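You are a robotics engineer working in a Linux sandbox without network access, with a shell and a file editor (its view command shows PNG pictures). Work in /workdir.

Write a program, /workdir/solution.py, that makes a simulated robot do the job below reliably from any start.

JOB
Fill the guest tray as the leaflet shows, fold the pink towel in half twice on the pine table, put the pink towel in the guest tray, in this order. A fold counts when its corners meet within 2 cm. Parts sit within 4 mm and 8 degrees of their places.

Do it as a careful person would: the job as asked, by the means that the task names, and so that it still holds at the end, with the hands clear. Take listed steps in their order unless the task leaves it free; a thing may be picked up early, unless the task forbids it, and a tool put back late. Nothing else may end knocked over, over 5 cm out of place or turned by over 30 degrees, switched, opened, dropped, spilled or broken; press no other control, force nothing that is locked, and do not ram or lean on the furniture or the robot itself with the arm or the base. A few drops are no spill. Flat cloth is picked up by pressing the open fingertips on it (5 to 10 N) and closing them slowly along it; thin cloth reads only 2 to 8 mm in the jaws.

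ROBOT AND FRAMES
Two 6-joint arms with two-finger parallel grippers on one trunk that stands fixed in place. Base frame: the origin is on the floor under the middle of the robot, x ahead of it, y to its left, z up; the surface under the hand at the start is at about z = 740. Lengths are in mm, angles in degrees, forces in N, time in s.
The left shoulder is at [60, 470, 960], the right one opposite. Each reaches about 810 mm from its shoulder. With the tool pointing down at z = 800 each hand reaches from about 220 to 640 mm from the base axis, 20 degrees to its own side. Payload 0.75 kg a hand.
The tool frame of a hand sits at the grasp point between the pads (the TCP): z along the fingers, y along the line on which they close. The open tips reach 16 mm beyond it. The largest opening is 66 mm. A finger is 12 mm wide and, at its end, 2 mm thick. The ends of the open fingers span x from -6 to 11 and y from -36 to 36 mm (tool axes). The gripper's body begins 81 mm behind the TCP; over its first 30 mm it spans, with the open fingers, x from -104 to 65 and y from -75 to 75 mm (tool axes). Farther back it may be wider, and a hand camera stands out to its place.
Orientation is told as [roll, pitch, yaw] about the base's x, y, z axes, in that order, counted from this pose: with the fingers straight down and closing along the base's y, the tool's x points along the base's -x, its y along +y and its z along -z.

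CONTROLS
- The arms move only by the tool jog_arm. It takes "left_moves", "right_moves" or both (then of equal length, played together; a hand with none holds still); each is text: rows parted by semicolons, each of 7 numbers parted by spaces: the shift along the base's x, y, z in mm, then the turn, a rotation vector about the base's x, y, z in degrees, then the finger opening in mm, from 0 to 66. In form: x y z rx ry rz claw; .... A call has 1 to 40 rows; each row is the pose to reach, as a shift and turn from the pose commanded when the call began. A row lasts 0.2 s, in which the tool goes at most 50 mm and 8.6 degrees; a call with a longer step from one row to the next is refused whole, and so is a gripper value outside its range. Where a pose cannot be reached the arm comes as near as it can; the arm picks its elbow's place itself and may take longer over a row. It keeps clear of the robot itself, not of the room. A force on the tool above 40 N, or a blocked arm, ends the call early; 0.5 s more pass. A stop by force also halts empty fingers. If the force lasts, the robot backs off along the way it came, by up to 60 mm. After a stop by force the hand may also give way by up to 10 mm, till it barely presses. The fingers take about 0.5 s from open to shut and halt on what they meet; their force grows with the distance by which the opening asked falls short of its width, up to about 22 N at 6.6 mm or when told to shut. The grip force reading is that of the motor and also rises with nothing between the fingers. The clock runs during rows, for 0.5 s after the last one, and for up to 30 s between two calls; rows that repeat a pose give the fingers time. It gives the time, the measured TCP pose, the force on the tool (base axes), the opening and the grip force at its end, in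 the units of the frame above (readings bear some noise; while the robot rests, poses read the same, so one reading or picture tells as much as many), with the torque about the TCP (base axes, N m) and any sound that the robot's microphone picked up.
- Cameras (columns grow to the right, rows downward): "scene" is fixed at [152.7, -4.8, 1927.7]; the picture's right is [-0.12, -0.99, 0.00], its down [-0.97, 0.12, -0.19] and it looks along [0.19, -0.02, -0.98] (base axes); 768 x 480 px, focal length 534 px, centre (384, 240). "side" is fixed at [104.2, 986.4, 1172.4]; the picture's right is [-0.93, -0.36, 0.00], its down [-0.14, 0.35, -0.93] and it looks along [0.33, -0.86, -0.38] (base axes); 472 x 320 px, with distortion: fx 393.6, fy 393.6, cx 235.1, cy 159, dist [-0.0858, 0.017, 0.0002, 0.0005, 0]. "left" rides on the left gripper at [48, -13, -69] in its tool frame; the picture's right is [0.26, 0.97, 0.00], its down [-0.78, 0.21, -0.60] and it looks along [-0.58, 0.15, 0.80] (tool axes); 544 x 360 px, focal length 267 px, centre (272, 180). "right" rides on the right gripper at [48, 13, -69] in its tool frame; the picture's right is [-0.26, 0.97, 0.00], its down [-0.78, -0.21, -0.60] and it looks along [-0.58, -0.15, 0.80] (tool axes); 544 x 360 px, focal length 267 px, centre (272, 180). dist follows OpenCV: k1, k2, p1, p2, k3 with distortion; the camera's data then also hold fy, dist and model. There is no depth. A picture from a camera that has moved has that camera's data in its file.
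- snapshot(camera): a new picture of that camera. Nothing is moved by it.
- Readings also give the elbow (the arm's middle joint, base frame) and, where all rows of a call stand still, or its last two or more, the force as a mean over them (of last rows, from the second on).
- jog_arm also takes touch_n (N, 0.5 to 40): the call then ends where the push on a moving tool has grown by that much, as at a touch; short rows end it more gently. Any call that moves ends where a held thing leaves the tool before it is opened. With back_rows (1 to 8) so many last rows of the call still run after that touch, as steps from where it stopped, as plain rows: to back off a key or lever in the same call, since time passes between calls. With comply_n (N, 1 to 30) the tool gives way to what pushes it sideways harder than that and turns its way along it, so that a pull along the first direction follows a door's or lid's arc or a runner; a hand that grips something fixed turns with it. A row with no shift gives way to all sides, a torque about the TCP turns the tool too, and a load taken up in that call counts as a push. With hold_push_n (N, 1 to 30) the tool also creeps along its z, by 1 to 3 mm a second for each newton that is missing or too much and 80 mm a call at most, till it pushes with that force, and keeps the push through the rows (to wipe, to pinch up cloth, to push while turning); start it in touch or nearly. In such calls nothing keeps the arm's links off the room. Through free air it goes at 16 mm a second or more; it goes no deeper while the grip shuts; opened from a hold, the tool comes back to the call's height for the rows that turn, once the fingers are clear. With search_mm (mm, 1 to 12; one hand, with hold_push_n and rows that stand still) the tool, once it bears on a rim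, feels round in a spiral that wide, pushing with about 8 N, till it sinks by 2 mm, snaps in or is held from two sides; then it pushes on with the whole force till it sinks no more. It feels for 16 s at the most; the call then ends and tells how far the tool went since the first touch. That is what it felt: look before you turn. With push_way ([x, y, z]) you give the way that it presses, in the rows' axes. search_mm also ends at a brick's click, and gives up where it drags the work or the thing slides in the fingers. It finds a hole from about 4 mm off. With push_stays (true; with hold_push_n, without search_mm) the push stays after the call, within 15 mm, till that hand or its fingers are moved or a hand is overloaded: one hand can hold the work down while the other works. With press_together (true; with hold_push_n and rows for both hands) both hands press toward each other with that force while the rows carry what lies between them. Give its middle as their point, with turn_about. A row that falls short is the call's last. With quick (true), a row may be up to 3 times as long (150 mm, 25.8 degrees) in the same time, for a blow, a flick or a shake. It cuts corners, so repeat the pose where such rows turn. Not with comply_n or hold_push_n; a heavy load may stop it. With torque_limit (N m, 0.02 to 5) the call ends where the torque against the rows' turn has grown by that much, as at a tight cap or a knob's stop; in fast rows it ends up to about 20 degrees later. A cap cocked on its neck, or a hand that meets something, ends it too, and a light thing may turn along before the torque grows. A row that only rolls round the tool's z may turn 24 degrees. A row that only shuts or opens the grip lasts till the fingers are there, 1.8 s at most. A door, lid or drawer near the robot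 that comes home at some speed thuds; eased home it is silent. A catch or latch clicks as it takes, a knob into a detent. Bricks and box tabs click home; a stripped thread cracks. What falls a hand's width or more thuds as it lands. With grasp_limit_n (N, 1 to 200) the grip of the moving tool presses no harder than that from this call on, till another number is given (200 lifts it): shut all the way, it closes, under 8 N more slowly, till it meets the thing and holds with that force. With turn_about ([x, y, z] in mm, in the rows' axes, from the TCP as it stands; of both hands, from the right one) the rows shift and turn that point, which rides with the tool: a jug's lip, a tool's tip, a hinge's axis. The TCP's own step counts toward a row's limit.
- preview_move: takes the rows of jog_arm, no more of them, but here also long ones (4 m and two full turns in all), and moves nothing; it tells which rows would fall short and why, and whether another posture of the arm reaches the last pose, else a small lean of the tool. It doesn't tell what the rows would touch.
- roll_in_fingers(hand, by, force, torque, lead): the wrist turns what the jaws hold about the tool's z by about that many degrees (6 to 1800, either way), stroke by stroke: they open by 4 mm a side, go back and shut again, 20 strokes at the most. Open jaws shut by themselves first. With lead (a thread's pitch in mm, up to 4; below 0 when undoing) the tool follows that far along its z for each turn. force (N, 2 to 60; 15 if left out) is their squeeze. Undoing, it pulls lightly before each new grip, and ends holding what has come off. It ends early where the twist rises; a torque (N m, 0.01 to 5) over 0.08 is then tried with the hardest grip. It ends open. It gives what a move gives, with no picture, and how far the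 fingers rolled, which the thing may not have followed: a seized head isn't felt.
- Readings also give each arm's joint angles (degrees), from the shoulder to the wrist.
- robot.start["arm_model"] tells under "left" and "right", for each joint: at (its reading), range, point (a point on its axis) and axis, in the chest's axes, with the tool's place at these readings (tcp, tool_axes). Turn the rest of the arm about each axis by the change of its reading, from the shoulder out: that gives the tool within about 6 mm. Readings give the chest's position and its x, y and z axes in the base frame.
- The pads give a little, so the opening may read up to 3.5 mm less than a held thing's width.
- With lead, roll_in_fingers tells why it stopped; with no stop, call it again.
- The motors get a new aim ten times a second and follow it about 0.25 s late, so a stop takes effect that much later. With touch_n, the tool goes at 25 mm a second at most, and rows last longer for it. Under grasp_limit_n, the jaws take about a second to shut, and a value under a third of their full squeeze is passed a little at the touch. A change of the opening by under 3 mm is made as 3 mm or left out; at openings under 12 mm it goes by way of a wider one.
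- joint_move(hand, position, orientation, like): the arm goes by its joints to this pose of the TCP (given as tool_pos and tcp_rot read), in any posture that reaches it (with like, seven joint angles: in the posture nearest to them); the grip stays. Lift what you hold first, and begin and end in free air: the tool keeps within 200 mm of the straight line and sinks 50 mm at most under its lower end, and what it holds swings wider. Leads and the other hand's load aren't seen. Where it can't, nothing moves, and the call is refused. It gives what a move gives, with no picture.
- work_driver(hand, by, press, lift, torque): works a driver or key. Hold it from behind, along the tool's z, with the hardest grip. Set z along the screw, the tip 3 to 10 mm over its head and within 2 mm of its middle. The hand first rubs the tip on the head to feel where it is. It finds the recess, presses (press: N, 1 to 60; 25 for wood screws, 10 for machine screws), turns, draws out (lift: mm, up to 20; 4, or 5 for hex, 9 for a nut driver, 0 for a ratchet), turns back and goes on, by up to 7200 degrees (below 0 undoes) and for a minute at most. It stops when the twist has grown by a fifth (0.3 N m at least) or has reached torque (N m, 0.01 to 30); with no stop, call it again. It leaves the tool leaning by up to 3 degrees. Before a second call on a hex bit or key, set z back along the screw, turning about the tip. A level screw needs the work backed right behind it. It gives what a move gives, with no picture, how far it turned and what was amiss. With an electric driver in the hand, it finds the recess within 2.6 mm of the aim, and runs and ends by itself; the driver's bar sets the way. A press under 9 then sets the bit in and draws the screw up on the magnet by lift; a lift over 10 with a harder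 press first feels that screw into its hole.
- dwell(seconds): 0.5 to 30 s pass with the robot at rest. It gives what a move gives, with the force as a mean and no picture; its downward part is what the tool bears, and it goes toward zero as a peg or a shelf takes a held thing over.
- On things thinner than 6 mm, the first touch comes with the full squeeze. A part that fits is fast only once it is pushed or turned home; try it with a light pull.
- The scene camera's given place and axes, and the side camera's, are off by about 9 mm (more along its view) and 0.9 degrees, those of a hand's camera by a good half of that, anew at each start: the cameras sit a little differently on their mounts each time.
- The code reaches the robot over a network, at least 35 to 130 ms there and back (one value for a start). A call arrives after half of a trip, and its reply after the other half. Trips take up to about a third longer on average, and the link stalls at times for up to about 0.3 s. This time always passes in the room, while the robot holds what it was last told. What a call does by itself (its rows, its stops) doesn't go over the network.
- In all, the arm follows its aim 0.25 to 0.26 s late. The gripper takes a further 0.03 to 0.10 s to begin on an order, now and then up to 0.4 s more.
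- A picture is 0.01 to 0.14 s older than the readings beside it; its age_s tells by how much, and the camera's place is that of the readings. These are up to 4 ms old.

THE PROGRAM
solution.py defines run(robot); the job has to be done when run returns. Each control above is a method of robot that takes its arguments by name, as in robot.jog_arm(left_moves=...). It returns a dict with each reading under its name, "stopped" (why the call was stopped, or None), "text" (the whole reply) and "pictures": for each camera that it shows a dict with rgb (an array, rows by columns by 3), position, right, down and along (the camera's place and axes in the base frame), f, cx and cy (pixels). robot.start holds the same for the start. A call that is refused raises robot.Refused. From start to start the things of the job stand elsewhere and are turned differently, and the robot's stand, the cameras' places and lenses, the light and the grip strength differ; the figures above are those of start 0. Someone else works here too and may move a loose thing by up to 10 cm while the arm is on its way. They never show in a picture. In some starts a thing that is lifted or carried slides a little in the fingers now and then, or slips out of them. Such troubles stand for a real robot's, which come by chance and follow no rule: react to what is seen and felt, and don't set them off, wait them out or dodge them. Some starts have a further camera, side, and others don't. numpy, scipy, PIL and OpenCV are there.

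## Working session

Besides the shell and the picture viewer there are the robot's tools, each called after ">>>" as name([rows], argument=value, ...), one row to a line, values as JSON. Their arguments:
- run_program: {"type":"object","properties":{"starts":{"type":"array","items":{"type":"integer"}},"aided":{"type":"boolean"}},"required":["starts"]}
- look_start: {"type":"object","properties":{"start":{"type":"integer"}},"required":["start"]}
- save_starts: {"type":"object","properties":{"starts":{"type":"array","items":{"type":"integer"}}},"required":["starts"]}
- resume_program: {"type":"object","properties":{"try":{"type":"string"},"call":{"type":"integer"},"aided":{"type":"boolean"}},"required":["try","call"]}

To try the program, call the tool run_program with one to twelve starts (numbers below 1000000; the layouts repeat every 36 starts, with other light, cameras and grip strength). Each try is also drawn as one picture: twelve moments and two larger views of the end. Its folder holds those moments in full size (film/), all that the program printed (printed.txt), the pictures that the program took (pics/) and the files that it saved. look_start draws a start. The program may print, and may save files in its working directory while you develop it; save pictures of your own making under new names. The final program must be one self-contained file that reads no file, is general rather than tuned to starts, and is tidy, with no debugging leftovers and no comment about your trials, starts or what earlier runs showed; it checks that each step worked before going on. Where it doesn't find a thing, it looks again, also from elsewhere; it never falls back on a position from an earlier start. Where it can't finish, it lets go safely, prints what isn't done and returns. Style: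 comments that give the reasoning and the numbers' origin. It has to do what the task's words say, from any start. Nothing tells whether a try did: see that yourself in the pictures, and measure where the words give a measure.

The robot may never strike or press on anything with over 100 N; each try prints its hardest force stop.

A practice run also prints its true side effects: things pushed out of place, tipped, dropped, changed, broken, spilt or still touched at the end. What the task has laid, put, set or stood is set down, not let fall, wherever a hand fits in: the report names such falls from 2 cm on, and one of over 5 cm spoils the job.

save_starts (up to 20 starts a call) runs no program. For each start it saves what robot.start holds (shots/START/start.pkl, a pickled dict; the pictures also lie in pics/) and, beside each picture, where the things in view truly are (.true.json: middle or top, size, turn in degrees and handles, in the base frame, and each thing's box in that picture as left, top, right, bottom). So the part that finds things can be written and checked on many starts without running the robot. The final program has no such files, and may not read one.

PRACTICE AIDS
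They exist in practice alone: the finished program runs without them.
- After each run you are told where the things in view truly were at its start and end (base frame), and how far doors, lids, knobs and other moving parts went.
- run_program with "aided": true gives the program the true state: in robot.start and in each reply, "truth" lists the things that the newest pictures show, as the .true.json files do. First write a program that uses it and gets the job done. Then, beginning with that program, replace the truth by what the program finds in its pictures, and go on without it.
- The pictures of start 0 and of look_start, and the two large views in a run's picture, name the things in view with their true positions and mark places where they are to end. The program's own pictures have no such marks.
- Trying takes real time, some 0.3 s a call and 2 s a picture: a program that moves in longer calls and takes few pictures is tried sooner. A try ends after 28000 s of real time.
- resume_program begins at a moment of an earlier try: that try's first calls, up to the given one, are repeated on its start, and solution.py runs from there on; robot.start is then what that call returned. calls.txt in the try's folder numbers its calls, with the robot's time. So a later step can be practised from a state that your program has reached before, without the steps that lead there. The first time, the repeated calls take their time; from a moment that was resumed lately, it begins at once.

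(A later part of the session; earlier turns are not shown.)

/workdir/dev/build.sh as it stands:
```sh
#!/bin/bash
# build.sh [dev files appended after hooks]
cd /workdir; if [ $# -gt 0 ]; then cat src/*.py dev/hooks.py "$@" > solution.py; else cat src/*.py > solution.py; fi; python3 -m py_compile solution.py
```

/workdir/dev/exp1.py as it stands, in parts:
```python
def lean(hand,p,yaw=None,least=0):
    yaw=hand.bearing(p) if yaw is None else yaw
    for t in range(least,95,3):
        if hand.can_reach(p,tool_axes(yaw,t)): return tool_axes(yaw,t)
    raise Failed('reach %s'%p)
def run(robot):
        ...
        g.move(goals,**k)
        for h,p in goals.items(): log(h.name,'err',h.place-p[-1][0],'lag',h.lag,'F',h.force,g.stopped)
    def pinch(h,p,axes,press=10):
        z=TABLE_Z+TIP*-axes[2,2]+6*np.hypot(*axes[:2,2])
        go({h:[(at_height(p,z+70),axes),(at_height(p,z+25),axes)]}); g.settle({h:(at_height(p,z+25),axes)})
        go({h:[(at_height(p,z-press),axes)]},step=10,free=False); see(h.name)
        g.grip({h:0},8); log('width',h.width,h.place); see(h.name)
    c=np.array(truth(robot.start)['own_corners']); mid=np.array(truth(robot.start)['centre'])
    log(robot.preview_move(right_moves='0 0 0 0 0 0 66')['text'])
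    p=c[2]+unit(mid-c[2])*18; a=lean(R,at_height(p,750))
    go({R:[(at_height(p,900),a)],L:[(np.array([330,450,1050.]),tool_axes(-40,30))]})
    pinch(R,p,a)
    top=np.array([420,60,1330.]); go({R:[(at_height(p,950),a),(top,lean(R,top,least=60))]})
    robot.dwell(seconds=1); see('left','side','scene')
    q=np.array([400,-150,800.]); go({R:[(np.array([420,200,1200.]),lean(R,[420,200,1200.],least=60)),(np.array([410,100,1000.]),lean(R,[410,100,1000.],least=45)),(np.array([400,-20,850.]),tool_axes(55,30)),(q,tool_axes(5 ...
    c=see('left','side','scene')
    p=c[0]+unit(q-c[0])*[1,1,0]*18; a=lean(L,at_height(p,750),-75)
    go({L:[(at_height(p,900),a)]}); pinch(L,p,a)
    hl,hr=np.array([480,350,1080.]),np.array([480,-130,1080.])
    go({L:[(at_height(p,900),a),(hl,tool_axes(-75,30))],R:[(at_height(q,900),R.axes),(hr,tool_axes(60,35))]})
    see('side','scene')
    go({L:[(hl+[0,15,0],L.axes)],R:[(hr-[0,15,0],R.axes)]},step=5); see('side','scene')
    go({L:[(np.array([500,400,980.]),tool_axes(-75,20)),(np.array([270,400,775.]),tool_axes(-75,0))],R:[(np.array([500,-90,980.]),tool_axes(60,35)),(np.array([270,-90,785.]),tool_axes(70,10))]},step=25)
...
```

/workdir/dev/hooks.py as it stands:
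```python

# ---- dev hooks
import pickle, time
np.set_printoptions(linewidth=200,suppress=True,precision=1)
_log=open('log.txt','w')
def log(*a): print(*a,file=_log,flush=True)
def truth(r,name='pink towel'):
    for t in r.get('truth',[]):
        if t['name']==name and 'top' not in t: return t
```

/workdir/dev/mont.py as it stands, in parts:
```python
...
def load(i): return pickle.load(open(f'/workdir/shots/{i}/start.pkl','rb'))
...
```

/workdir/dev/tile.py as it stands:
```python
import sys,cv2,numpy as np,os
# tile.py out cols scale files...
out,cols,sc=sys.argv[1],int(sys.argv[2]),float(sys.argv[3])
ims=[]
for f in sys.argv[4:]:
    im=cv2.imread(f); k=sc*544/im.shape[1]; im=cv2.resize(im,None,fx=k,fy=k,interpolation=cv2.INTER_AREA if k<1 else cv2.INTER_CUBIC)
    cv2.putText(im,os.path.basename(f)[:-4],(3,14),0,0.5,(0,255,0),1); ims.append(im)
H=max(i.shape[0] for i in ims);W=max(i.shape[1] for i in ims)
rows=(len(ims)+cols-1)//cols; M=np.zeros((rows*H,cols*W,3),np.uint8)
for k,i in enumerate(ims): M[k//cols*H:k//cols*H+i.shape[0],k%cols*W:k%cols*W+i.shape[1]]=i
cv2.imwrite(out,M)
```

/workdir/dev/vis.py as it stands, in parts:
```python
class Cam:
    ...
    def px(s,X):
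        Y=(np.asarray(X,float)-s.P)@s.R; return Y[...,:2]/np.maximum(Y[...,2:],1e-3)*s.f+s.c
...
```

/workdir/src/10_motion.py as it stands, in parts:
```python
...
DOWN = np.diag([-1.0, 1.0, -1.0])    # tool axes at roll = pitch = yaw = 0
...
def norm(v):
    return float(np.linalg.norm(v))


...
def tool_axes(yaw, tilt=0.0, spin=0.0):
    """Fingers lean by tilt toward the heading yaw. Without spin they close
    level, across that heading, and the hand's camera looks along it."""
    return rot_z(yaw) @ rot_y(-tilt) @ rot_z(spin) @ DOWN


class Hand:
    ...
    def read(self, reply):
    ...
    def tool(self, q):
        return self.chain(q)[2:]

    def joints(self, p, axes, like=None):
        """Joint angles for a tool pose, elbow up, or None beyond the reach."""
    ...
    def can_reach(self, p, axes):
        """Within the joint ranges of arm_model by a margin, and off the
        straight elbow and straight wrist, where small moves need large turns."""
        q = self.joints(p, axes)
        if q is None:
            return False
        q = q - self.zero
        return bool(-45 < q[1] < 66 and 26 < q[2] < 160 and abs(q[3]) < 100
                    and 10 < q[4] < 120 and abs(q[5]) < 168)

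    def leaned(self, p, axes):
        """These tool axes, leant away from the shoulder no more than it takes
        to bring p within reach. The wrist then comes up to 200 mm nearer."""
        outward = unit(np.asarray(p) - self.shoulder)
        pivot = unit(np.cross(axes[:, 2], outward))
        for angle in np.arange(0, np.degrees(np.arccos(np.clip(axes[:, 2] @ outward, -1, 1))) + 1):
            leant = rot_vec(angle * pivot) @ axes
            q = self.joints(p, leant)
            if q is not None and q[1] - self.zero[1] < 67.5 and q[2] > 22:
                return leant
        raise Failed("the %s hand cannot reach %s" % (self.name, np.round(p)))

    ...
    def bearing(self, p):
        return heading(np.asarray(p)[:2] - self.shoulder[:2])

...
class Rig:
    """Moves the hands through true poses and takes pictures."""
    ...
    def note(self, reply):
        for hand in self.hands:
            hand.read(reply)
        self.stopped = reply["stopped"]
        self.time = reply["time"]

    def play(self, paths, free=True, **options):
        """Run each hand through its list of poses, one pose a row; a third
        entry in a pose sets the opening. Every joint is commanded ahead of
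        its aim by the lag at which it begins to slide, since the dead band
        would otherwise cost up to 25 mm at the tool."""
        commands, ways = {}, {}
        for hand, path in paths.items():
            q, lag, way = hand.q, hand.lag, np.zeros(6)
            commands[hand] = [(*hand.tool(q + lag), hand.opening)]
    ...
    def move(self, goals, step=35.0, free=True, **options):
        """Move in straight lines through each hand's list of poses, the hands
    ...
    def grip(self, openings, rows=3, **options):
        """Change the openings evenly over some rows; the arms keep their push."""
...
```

View /workdir/view/a.png

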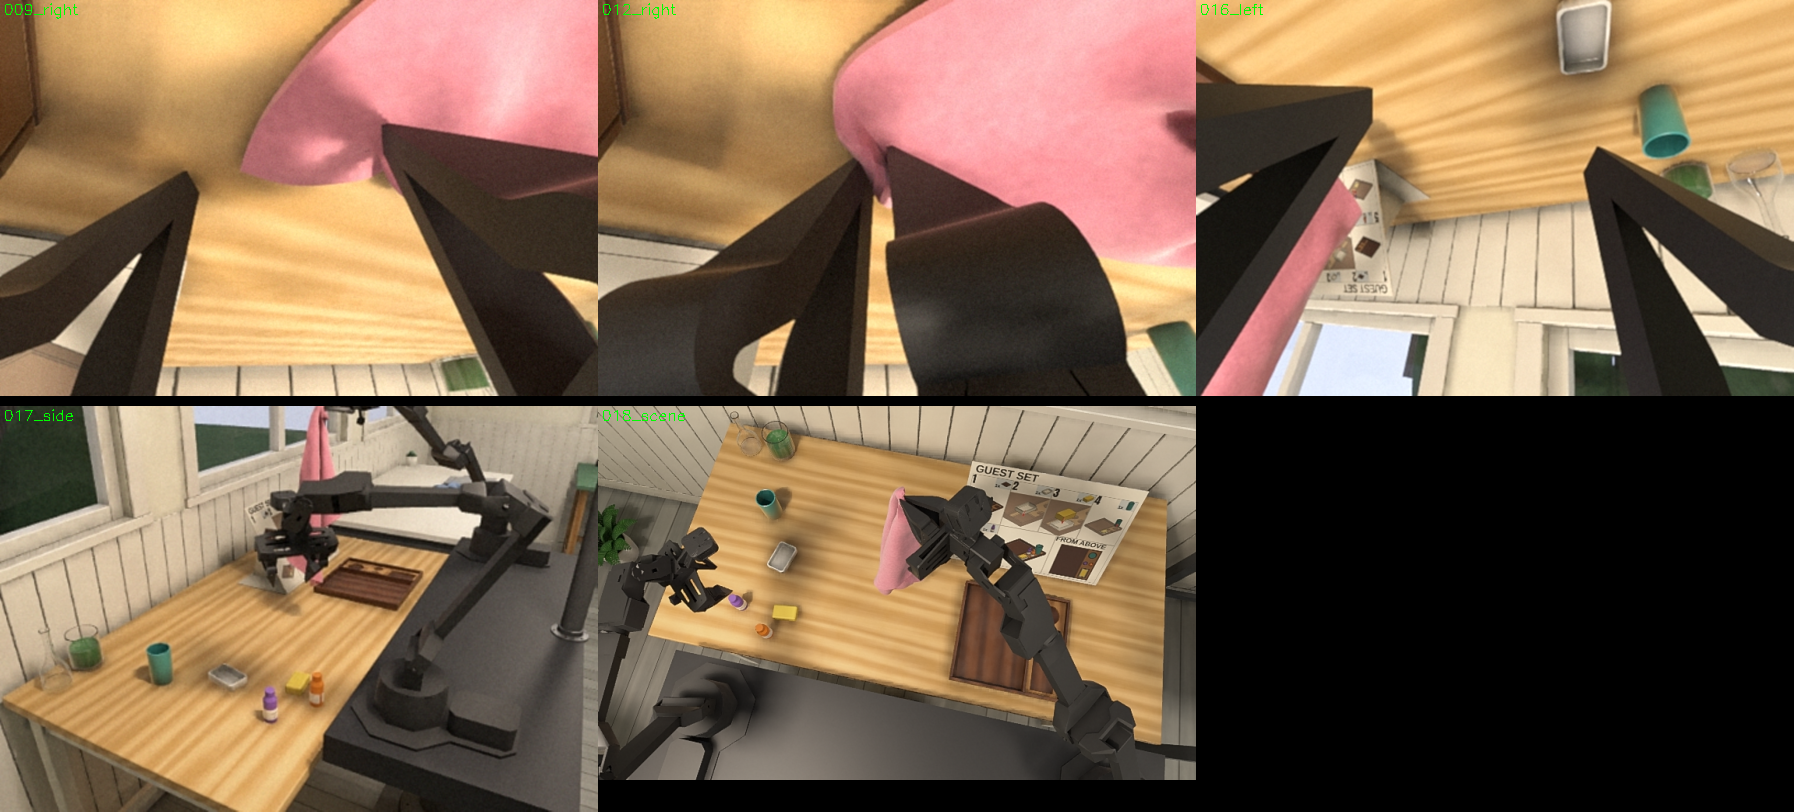

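```bash
cd /workdir; python3 - <<'E'
s=open('/workdir/src/10_motion.py').read()
s=s.replace("q[2] > 22:","q[2] > 39:").replace("26 < q[2] < 160","42 < q[2] < 160")
s=s.replace('''    def play(self, paths''','''    def jump(self, hand, p, axes):
        """Go by the joints to a pose in free air. Unlike the rows, this order
        is absolute, so afterwards the commanded pose is known exactly."""
        command = hand.joints(p, hand.leaned(p, axes)) - hand.zero
        p, axes = hand.tool(command)
        angles = Rotation.from_matrix(axes @ DOWN).as_euler("xyz", degrees=True)
        self.note(self.robot.joint_move(hand=hand.name, position=p.tolist(), orientation=angles.tolist(),
                                        like=np.insert(command, 2, 0).tolist()))
        hand.lag = command - hand.q

    def play(self, paths''')
open('/workdir/src/10_motion.py','w').write(s)
s=open('/workdir/dev/exp1.py').read()
s=s.replace("    log(robot.preview_move(right_moves='0 0 0 0 0 0 66')['text'])\n","    g.jump(L,np.array([330,500,1050.]),tool_axes(0,0)); g.jump(R,np.array([400,-100,1000.]),tool_axes(40,20))\n")
s=s.replace(",L:[(np.array([330,450,1050.]),tool_axes(-40,30))]","").replace("top=np.array([420,60,1330.])","top=np.array([420,30,1290.])")
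s=s.replace("(np.array([420,200,1200.]),lean(R,[420,200,1200.],least=60)),(np.array([410,100,1000.]),lean(R,[410,100,1000.],least=45)),(np.array([400,-20,850.]),tool_axes(55,30))","(np.array([380,150,1240.]),tool_axes(60,90)),(np.array([380,60,1100.]),tool_axes(60,60)),(np.array([400,-100,850.]),tool_axes(55,30))")
open('/workdir/dev/exp1.py','w').write(s)
E
dev/build.sh dev/exp1.py
```

```text
(no output)
```

>>> run_program(starts=[7], aided=true)

```text
start 7: the program ran to its end; ended at 50 s after 38 calls; force stops 0; side effects: guest towel is still touched; picture: runs/008_start7/film.png
truly, at the start (base frame, mm): soap dish middle [499.0, 442.0, 750.0], turned 77.0 degrees; guest soap middle [341.0, 387.0, 752.0], turned 7.0 degrees; tumbler middle [638.0, 513.0, 784.0], turned 89.0 degrees; guest lotion middle [339.0, 515.0, 780.0], turned -90.0 degrees; guest shampoo middle [276.0, 421.0, 780.0], turned 64.0 degrees; pink towel middle [404.0, 92.0, 759.0], its own corners [[292.0, 125.0, 743.0], [365.0, 35.0, 743.0], [524.0, -40.0, 743.0], [308.0, 100.0, 789.0]], 28% lying open; pine table top [565.0, 50.0, 740.0], turned -90.0 degrees; guest tray top [395.0, -188.0, 745.0], turned -90.0 degrees; guest tray middle [395.0, -235.0, 752.0], turned -90.0 degrees; leaflet middle [696.0, -243.0, 873.0], turned -90.0 degrees
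truly, at the end (base frame, mm): soap dish middle [499.0, 442.0, 750.0], turned 77.0 degrees; guest soap middle [341.0, 387.0, 752.0], turned 7.0 degrees; tumbler middle [638.0, 513.0, 784.0], turned 89.0 degrees; guest lotion middle [339.0, 515.0, 780.0], turned -90.0 degrees; guest shampoo middle [208.0, 409.0, 755.0], turned 100.0 degrees; pink towel middle [276.0, 201.0, 759.0], its own corners [[274.0, 406.0, 765.0], [289.0, 301.0, 745.0], [273.0, -66.0, 795.0], [360.0, 99.0, 743.0]], 27% lying open; pine table top [565.0, 50.0, 740.0], turned -90.0 degrees; guest tray top [395.0, -188.0, 745.0], turned -90.0 degrees; guest tray middle [395.0, -235.0, 752.0], turned -90.0 degrees
```

```bash
cd /workdir; cut -c1-220 runs/008_start7/log.txt; python3 dev/tile.py view/a.png 4 0.88 $(ls runs/008_start7/pics/*.png | tail -12)
```

```text
right err [ 0.  -1.3  1.1] lag [ 0.  -0.3 -0.9 -0.2 -0.3  0.3] F [-10.   -7.4  -0.1] None
right err [-0.9 -0.4 -0.3] lag [ 0.1 -0.1 -0.8 -0.   0.4 -0.1] F [0.6 1.3 2. ] None
right err [ 4.2  4.6 15.8] lag [-0.1  0.6 -0.   0.1 -0.5 -0.3] F [-8.9 -7.2 12.1] None
t 9.9 towel ([[292.0, 125.0, 743.0], [365.0, 34.0, 743.0], [531.0, -29.0, 743.0], [308.0, 100.0, 789.0]], 0.29) L [ 331.2  499.4 1043.2] 66.1 R [516.1 -22.2 762.8] 66.1
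width 8.0 [514.8 -16.2 762.6]
t 17.1 towel ([[292.0, 125.0, 743.0], [364.0, 35.0, 743.0], [524.0, -11.0, 762.0], [311.0, 91.0, 788.0]], 0.29) L [ 330.8  499.5 1043.3] 66.1 R [514.8 -16.2 762.6] 8.0
right err [ 0.9  0.1 -2.9] lag [ 0.2 -2.5 -0.8 -0.1 -0.4  0. ] F [4.  4.8 0.6] None
t 21.5 towel ([[452.0, 47.0, 772.0], [398.0, -7.0, 882.0], [426.0, 34.0, 1295.0], [469.0, -9.0, 1035.0]], 0.09) L [ 330.6  499.4 1043.6] 66.1 R [ 420.9   30.1 1287.1] 2.7
right err [-1.1  2.1 -1. ] lag [-0.6 -0.4  0.5  3.4 -0.5 -3.8] F [0.7 0.7 2.8] None
t 29.2 towel ([[430.0, 175.0, 743.0], [365.0, 60.0, 743.0], [406.0, -141.0, 802.0], [364.0, -42.0, 746.0]], 0.44) L [ 330.5  499.5 1043.9] 66.1 R [ 398.9 -147.9  799. ] 2.7
left err [ 1.1 -0.2  0.2] lag [ 0.2 -0.8  0.2  0.  -0.7 -0.1] F [-7.2  5.4 -0.8] None
left err [ 1.1 -2.7  0.9] lag [ 0.  -0.8  0.9  0.  -0.7  0.3] F [ 1.3 -1.9  2.5] None
left err [ 4.4 -2.6 14.4] lag [ 0.1  0.9  0.7  0.5 -1.3 -0.2] F [-6.8  5.7 19.7] None
t 37.7 towel ([[432.0, 173.0, 742.0], [365.0, 60.0, 743.0], [405.0, -143.0, 800.0], [364.0, -42.0, 746.0]], 0.44) L [432.8 154.7 760.4] 65.7 R [ 398.  -149.9  797. ] 2.7
width 9.1 [438.4 154.3 761.2]
t 40.3 towel ([[438.0, 174.0, 746.0], [371.0, 76.0, 743.0], [405.0, -143.0, 800.0], [364.0, -42.0, 746.0]], 0.4) L [438.4 154.3 761.2] 9.1 R [ 398.2 -150.1  796.7] 2.7
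left err [ -1.7 -10.2  -1.3] lag [-1.4 -2.3 -0.6 -0.1  0.4 -0.2] F [-1.1 -7.6 -5.3] None
right err [-5.5 11.7  2.2] lag [-1.3 -0.5 -0.1 -0.7  0.3 -0.3] F [-6.5  3.1 -3.6] None
t 43.7 towel ([[474.0, 343.0, 1052.0], [460.0, 254.0, 998.0], [481.0, -110.0, 1086.0], [461.0, 44.0, 903.0]], 0.21) L [ 478.3  339.8 1078.7] 8.4 R [ 474.5 -118.3 1082.2] 2.7
left err [ -2.2 -16.8   2.6] lag [-2.2 -0.6 -0.  -0.8  0.  -0.1] F [ -7.6 -11.6  -3. ] None
right err [-8.5 17.8  2. ] lag [-2.1 -2.9  1.  -0.9 -0.  -0.7] F [ 7.4 16.1  2.3] None
t 45.6 towel ([[474.0, 352.0, 1056.0], [464.0, 254.0, 999.0], [478.0, -120.0, 1085.0], [451.0, 44.0, 912.0]], 0.2) L [ 477.8  348.2 1082.6] 8.4 R [ 471.5 -127.2 1082. ] 2.7
left err [ 8.5 -9.6  4.3] lag [-1.1  0.1  1.7 -0.9 -0.8 -0.1] F [  3.3 -16.3   3.1] None
right err [-1.8 16.9 10.2] lag [-0.9  0.3  1.5 -1.1  0.7 -0.1] F [ 2.1 17.8  1.5] None
t 50.3 towel ([[275.0, 406.0, 765.0], [289.0, 301.0, 745.0], [273.0, -66.0, 795.0], [360.0, 99.0, 743.0]], 0.27) L [278.5 390.4 779.3] 8.4 R [268.2 -73.1 795.2] 2.7
```

View /workdir/view/a.png

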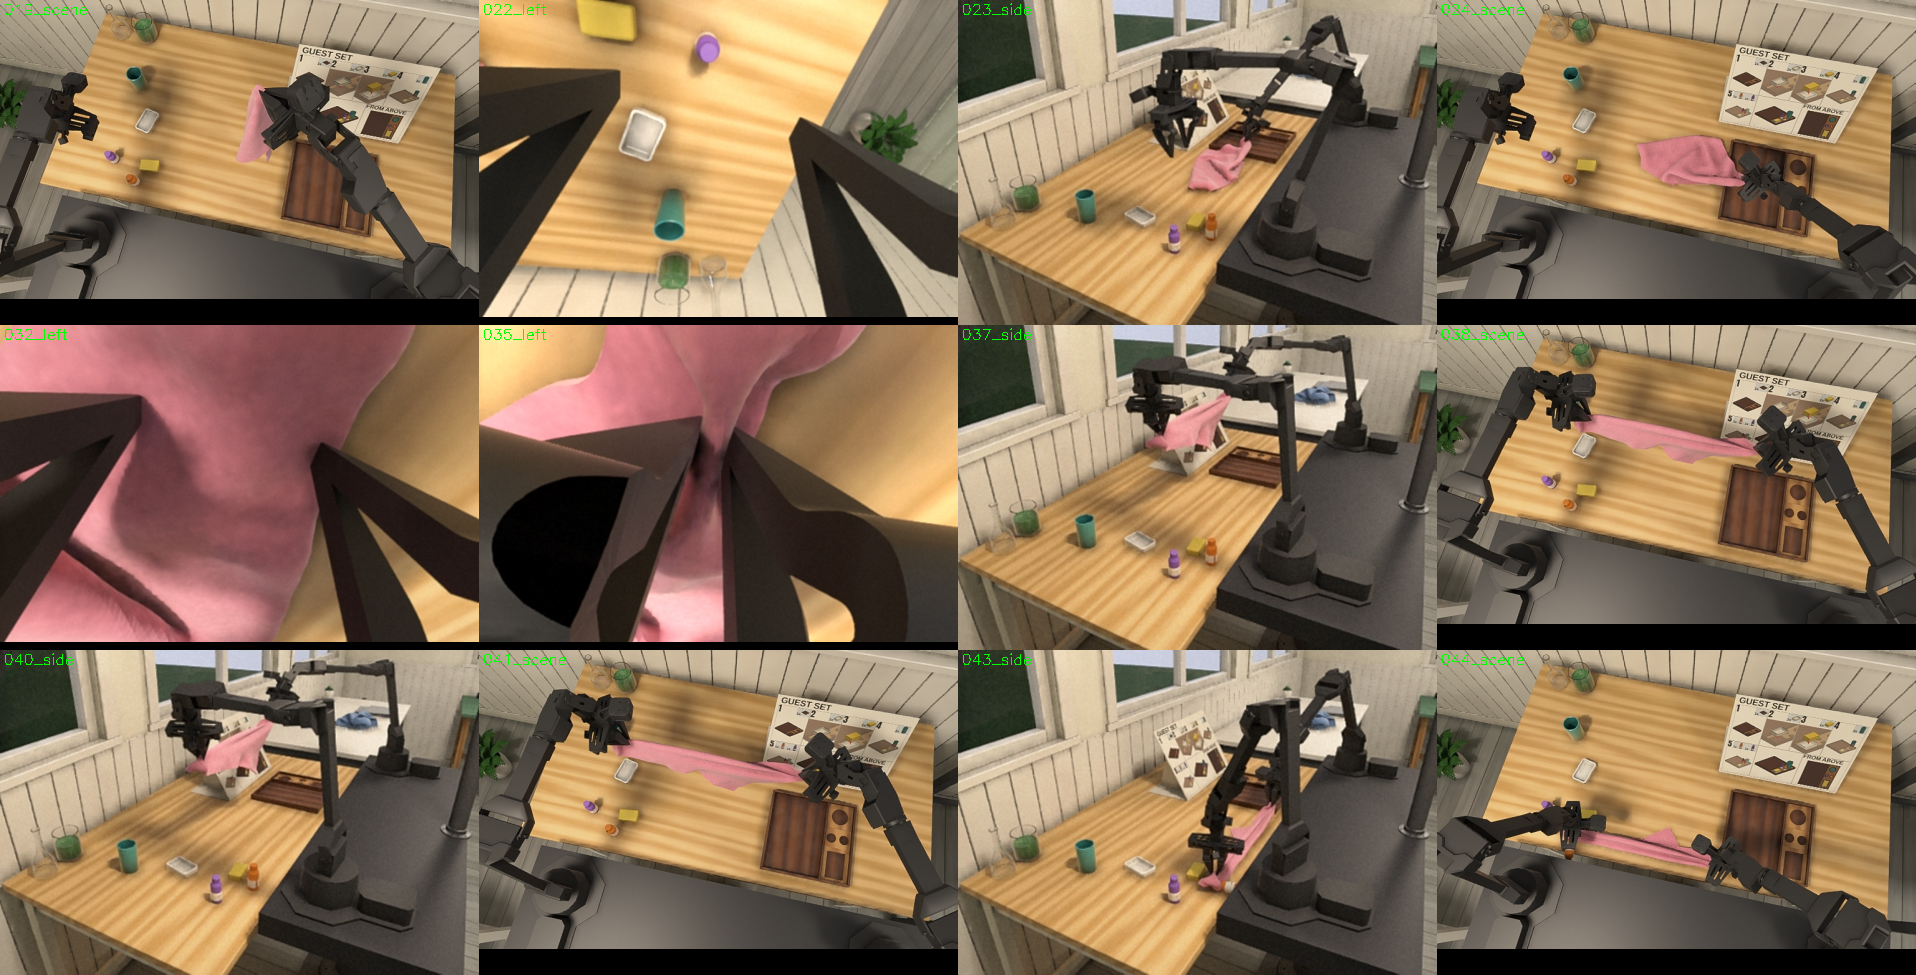

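```bash
cd /workdir
cat > dev/exp2.py <<'E'
def run(robot):
    g=Rig(robot); L,R=g.left,g.right; D=[]
    def see(c,tag):
        r=robot.snapshot(camera=c); h=L if c=='left' else R
        D.append(dict(tag=tag,cam=c,pic=r['pictures'][c],q=h.q.copy(),width=h.width,truth=r['truth']))
    T={t['name']:t for t in robot.start['truth'] if 'top' not in t}
    tray=np.array([t for t in robot.start['truth'] if t['name']=='guest tray' and 'top' in t][0]['top'])+[0,-47,0]
    g.jump(L,np.array([230,620,1020.]),tool_axes(20,0)); g.jump(R,np.array([230,-640,1020.]),tool_axes(-20,0)); see('scene','clear')
    g.move({L:[(np.array([480,380,960.]),tool_axes(0,-12))],R:[(np.array([330,tray[1]-270,900.]),tool_axes(-10,-20))]})
    for w in(66,52,38,24,10):
        g.grip({L:w,R:w}); see('left','finger'); see('right','finger')
    g.grip({L:66,R:66}); g.move({R:[(np.array([230,-640,1020.]),tool_axes(-20,0))]})
    rng=np.random.default_rng(int(tray[1]+1000))
    for n in('soap dish','guest soap','tumbler','guest lotion','guest shampoo'):
        if n not in T: continue
        c=np.array(T[n]['centre']); k=0
        for _ in range(500):
            A=tool_axes(L.bearing(c)+rng.uniform(-60,60),[-10,5,20,35][k]+rng.uniform(-10,10),rng.uniform(-30,30)); p=c-A@[10,0,rng.uniform(90,170)]
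            if p[2]<865 or not L.can_reach(p,A): continue
            g.move({L:[(p,A)]}); see('left',n); k+=1
            if k==4: break
    pickle.dump(D,open('log.pkl','wb'))
E
dev/build.sh dev/exp2.py
```

```text
(no output)
```

>>> run_program(starts=[0,6,9,22,31,33], aided=true)

```text
start 0: the program ran to its end; ended at 76 s after 61 calls; force stops 0; side effects: none; picture: runs/009_start0/film.png
truly, at the start (base frame, mm): soap dish middle [553.0, 412.0, 750.0], turned -57.0 degrees; guest soap middle [324.0, 491.0, 752.0], turned -140.0 degrees; tumbler middle [402.0, 358.0, 784.0], turned -111.0 degrees; guest lotion middle [524.0, 261.0, 780.0], turned 113.0 degrees; guest shampoo middle [289.0, 252.0, 780.0], turned 27.0 degrees; pink towel middle [425.0, 7.0, 761.0], its own corners [[326.0, -53.0, 743.0], [418.0, -70.0, 750.0], [562.0, -88.0, 743.0], [343.0, -20.0, 802.0]], 28% lying open; pine table top [565.0, -50.0, 740.0], turned -90.0 degrees; guest tray top [395.0, -288.0, 745.0], turned -90.0 degrees; guest tray middle [395.0, -335.0, 752.0], turned -90.0 degrees
truly, at the end (base frame, mm): soap dish middle [553.0, 412.0, 750.0], turned -57.0 degrees; guest soap middle [324.0, 491.0, 752.0], turned -140.0 degrees; tumbler middle [402.0, 358.0, 784.0], turned -111.0 degrees; guest lotion middle [524.0, 261.0, 780.0], turned 113.0 degrees; guest shampoo middle [289.0, 252.0, 780.0], turned 27.0 degrees; pink towel middle [425.0, 7.0, 761.0], its own corners [[326.0, -53.0, 743.0], [418.0, -70.0, 750.0], [562.0, -88.0, 743.0], [343.0, -20.0, 802.0]], 28% lying open; pine table top [565.0, -50.0, 740.0], turned -90.0 degrees; guest tray top [395.0, -288.0, 745.0], turned -90.0 degrees; guest tray middle [395.0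, -335.0, 752.0], turned -90.0 degrees

start 6: the program ran to its end; ended at 47 s after 45 calls; force stops 0; side effects: none; picture: runs/009_start6/film.png
truly, at the start (base frame, mm): soap dish middle [654.0, 171.0, 750.0], turned -135.0 degrees; guest soap middle [427.0, 270.0, 752.0], turned 16.0 degrees; tumbler middle [703.0, 428.0, 784.0], turned -175.0 degrees; guest lotion middle [391.0, 538.0, 780.0], turned 104.0 degrees; guest shampoo middle [459.0, 412.0, 780.0], turned 170.0 degrees; pink towel middle [422.0, 75.0, 761.0], its own corners [[304.0, 38.0, 743.0], [414.0, -2.0, 743.0], [576.0, -14.0, 747.0], [328.0, 52.0, 785.0]], 28% lying open; pine table top [565.0, 0.0, 740.0], turned -90.0 degrees; guest tray top [395.0, -238.0, 745.0], turned -90.0 degrees; guest tray middle [395.0, -285.0, 752.0], turned -90.0 degrees
truly, at the end (base frame, mm): soap dish middle [654.0, 171.0, 750.0], turned -135.0 degrees; guest soap middle [427.0, 270.0, 752.0], turned 16.0 degrees; tumbler middle [703.0, 428.0, 784.0], turned -175.0 degrees; guest lotion middle [391.0, 538.0, 780.0], turned 104.0 degrees; guest shampoo middle [459.0, 412.0, 780.0], turned 170.0 degrees; pink towel middle [422.0, 75.0, 761.0], its own corners [[304.0, 38.0, 743.0], [414.0, -2.0, 743.0], [576.0, -14.0, 747.0], [328.0, 52.0, 785.0]], 28% lying open; pine table top [565.0, 0.0, 740.0], turned -90.0 degrees; guest tray top [395.0, -238.0, 745.0], turned -90.0 degrees

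start 9: the program ran to its end; ended at 48 s after 45 calls; force stops 0; side effects: none; picture: runs/009_start9/film.png
truly, at the start (base frame, mm): soap dish middle [343.0, 332.0, 750.0], turned 120.0 degrees; guest soap middle [460.0, 273.0, 752.0], turned 13.0 degrees; tumbler middle [580.0, 172.0, 784.0], turned 54.0 degrees; guest lotion middle [520.0, 100.0, 780.0], turned 3.0 degrees; guest shampoo middle [354.0, 156.0, 780.0], turned 180.0 degrees; pink towel middle [494.0, -70.0, 761.0], its own corners [[411.0, -148.0, 743.0], [507.0, -143.0, 747.0], [657.0, -103.0, 744.0], [426.0, -133.0, 801.0]], 27% lying open; pine table top [615.0, -100.0, 740.0], turned -90.0 degrees; guest tray top [445.0, -338.0, 745.0], turned -90.0 degrees
truly, at the end (base frame, mm): soap dish middle [343.0, 332.0, 750.0], turned 120.0 degrees; guest soap middle [460.0, 273.0, 752.0], turned 13.0 degrees; tumbler middle [580.0, 172.0, 784.0], turned 54.0 degrees; guest lotion middle [520.0, 100.0, 780.0], turned 3.0 degrees; guest shampoo middle [354.0, 156.0, 780.0], turned 180.0 degrees; pink towel middle [494.0, -70.0, 761.0], its own corners [[411.0, -148.0, 743.0], [507.0, -143.0, 747.0], [657.0, -103.0, 744.0], [426.0, -133.0, 801.0]], 27% lying open; pine table top [615.0, -100.0, 740.0], turned -90.0 degrees; guest tray top [445.0, -338.0, 745.0], turned -90.0 degrees; guest tray middle [445.0, -385.0, 752.0], turned -90.0 degrees

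start 22: the program ran to its end; ended at 76 s after 61 calls; force stops 0; side effects: none; picture: runs/009_start22/film.png
truly, at the start (base frame, mm): soap dish middle [304.0, 416.0, 750.0], turned -41.0 degrees; guest soap middle [324.0, 250.0, 752.0], turned -60.0 degrees; tumbler middle [420.0, 472.0, 784.0], turned -129.0 degrees; guest lotion middle [311.0, 327.0, 780.0], turned -70.0 degrees; guest shampoo middle [432.0, 225.0, 780.0], turned 76.0 degrees; pink towel middle [437.0, 64.0, 760.0], its own corners [[319.0, 70.0, 743.0], [405.0, 3.0, 743.0], [567.0, -51.0, 743.0], [340.0, 53.0, 789.0]], 28% lying open; pine table top [565.0, -50.0, 740.0], turned -90.0 degrees; guest tray top [395.0, -288.0, 745.0], turned -90.0 degrees; guest tray middle [395.0, -335.0, 752.0], turned -90.0 degrees
truly, at the end (base frame, mm): soap dish middle [304.0, 416.0, 750.0], turned -41.0 degrees; guest soap middle [324.0, 250.0, 752.0], turned -60.0 degrees; tumbler middle [420.0, 472.0, 784.0], turned -129.0 degrees; guest lotion middle [311.0, 327.0, 780.0], turned -70.0 degrees; guest shampoo middle [432.0, 225.0, 780.0], turned 76.0 degrees; pink towel middle [437.0, 64.0, 760.0], its own corners [[319.0, 70.0, 743.0], [405.0, 3.0, 743.0], [567.0, -51.0, 743.0], [340.0, 53.0, 789.0]], 28% lying open; pine table top [565.0, -50.0, 740.0], turned -90.0 degrees; guest tray top [395.0, -288.0, 745.0], turned -90.0 degrees; guest tray middle [395.0, -335.0, 752.0], turned -90.0 degrees

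start 31: the program ran to its end; ended at 56 s after 53 calls; force stops 0; side effects: none; picture: runs/009_start31/film.png
truly, at the start (base frame, mm): soap dish middle [572.0, 203.0, 750.0], turned -84.0 degrees; guest soap middle [377.0, 369.0, 752.0], turned 89.0 degrees; tumbler middle [351.0, 255.0, 784.0], turned -21.0 degrees; guest lotion middle [462.0, 406.0, 780.0], turned -59.0 degrees; guest shampoo middle [553.0, 352.0, 780.0], turned -167.0 degrees; pink towel middle [417.0, 15.0, 762.0], its own corners [[317.0, -40.0, 743.0], [407.0, -64.0, 748.0], [557.0, -61.0, 745.0], [329.0, -11.0, 797.0]], 28% lying open; pine table top [565.0, -50.0, 740.0], turned -90.0 degrees; guest tray top [395.0, -288.0, 745.0], turned -90.0 degrees; guest tray middle [395.0, -335.0, 752.0], turned -90.0 degrees
truly, at the end (base frame, mm): soap dish middle [572.0, 203.0, 750.0], turned -84.0 degrees; guest soap middle [377.0, 369.0, 752.0], turned 89.0 degrees; tumbler middle [351.0, 255.0, 784.0], turned -21.0 degrees; guest lotion middle [462.0, 406.0, 780.0], turned -59.0 degrees; guest shampoo middle [553.0, 352.0, 780.0], turned -167.0 degrees; pink towel middle [417.0, 15.0, 762.0], its own corners [[317.0, -40.0, 743.0], [407.0, -64.0, 748.0], [557.0, -61.0, 745.0], [329.0, -11.0, 797.0]], 28% lying open; pine table top [565.0, -50.0, 740.0], turned -90.0 degrees; guest tray top [395.0, -288.0, 745.0], turned -90.0 degrees; jar candle middle [855.0, 450.0, 785.0], turned -70.0 degrees; bud vase middle [845.0, 550.0, 815.0], turned -90.0 degrees; guest tray middle [395.0, -335.0, 752.0], turned -90.0 degrees

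start 33: the program ran to its end; ended at 52 s after 45 calls; force stops 0; side effects: none; picture: runs/009_start33/film.png
truly, at the start (base frame, mm): soap dish middle [404.0, 342.0, 750.0], turned -146.0 degrees; guest soap middle [668.0, 273.0, 752.0], turned -70.0 degrees; tumbler middle [513.0, 388.0, 784.0], turned 21.0 degrees; guest lotion middle [670.0, 358.0, 780.0], turned -163.0 degrees; guest shampoo middle [525.0, 164.0, 780.0], turned 116.0 degrees; pink towel middle [458.0, 51.0, 761.0], its own corners [[368.0, -19.0, 743.0], [472.0, -28.0, 749.0], [612.0, -25.0, 743.0], [384.0, 11.0, 804.0]], 26% lying open; pine table top [615.0, -50.0, 740.0], turned -90.0 degrees; guest tray top [445.0, -288.0, 745.0], turned -90.0 degrees; guest tray middle [445.0, -335.0, 752.0], turned -90.0 degrees
truly, at the end (base frame, mm): soap dish middle [404.0, 342.0, 750.0], turned -146.0 degrees; guest soap middle [668.0, 273.0, 752.0], turned -70.0 degrees; tumbler middle [513.0, 388.0, 784.0], turned 21.0 degrees; guest lotion middle [670.0, 358.0, 780.0], turned -163.0 degrees; guest shampoo middle [525.0, 164.0, 780.0], turned 116.0 degrees; pink towel middle [458.0, 51.0, 761.0], its own corners [[368.0, -19.0, 743.0], [472.0, -28.0, 749.0], [612.0, -25.0, 743.0], [384.0, 11.0, 804.0]], 26% lying open; pine table top [615.0, -50.0, 740.0], turned -90.0 degrees; guest tray top [445.0, -288.0, 745.0], turned -90.0 degrees
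```

```bash
cd /workdir; python3 - <<'E'
exec(open('/workdir/dev/base.py').read());exec(open('/workdir/dev/vis.py').read())
rows=[]
for n in('soap dish','guest soap','tumbler','guest lotion','guest shampoo'):
    row=[]
    for i in(0,22):
        for d in pickle.load(open(f'runs/009_start{i}/log.pkl','rb')):
            if d['tag']==n:
                t=[t for t in d['truth'] if t['name']==n][0]; b=t['box']; c=((b[0]+b[2])/2,(b[1]+b[3])/2); r=max(b[2]-b[0],b[3]-b[1])*.65
                M=np.array([[r/118,0,c[0]-r],[0,r/118,c[1]-r]]); row.append(cv2.warpAffine(d['pic']['rgb'],M,(236,236),flags=cv2.WARP_INVERSE_MAP|cv2.INTER_CUBIC)[::-1,::-1,::-1])
    rows.append(np.hstack(row))
cv2.imwrite('view/a.png',np.vstack(rows))
E
```

```text
Traceback (most recent call last):
  File "<stdin>", line 8, in <module>
KeyError: 'box'
```

View /workdir/view/a.png

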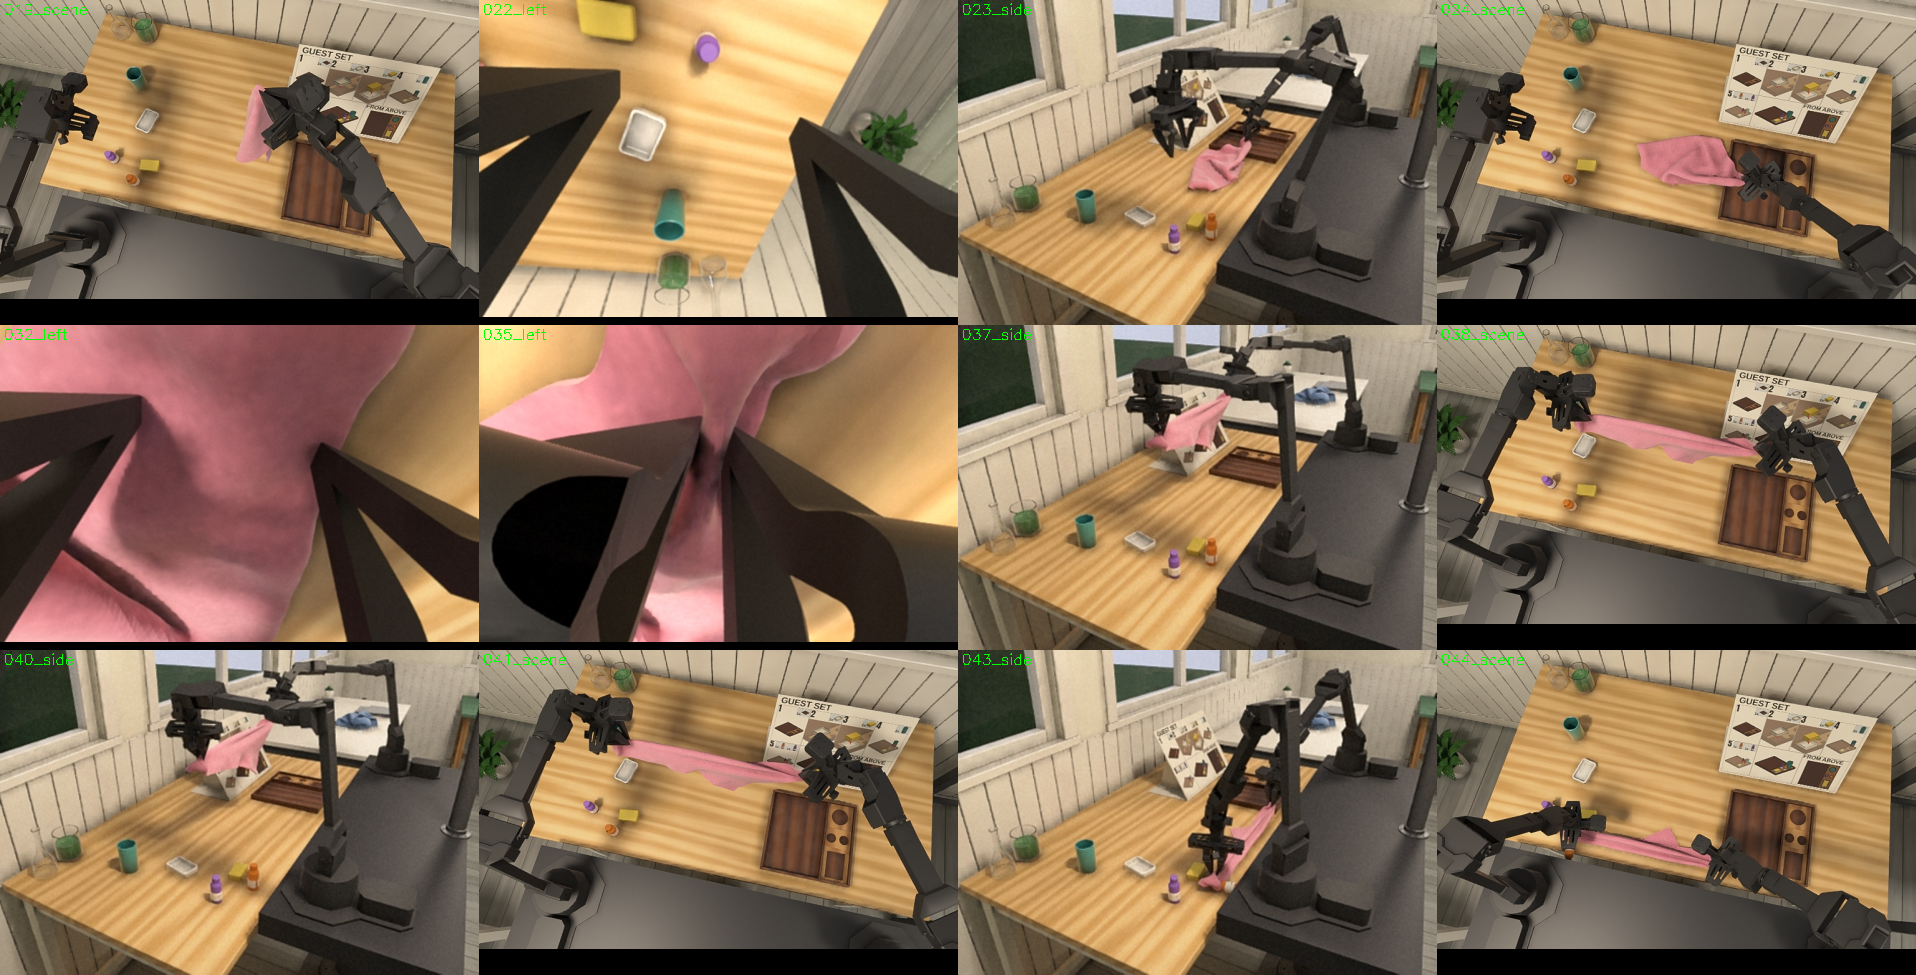

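```bash
cd /workdir; python3 - <<'E'
exec(open('/workdir/dev/base.py').read());exec(open('/workdir/dev/vis.py').read())
rows=[]
for n in('soap dish','guest soap','tumbler','guest lotion','guest shampoo'):
    row=[]
    for i in(0,22):
        for d in pickle.load(open(f'runs/009_start{i}/log.pkl','rb')):
            if d['tag']==n:
                t=[t for t in d['truth'] if t['name']==n][0]; C=Cam(d['pic']); c=C.px(t['centre']); r=72*C.f/np.linalg.norm(C.P-t['centre'])
                M=np.array([[r/110,0,c[0]-r],[0,r/110,c[1]-r]]); row.append(cv2.warpAffine(d['pic']['rgb'],M,(220,220),flags=cv2.WARP_INVERSE_MAP|cv2.INTER_CUBIC)[::-1,::-1,::-1])
    rows.append(np.hstack(row))
cv2.imwrite('view/a.png',np.vstack(rows))
E
```

```text
(no output)
```

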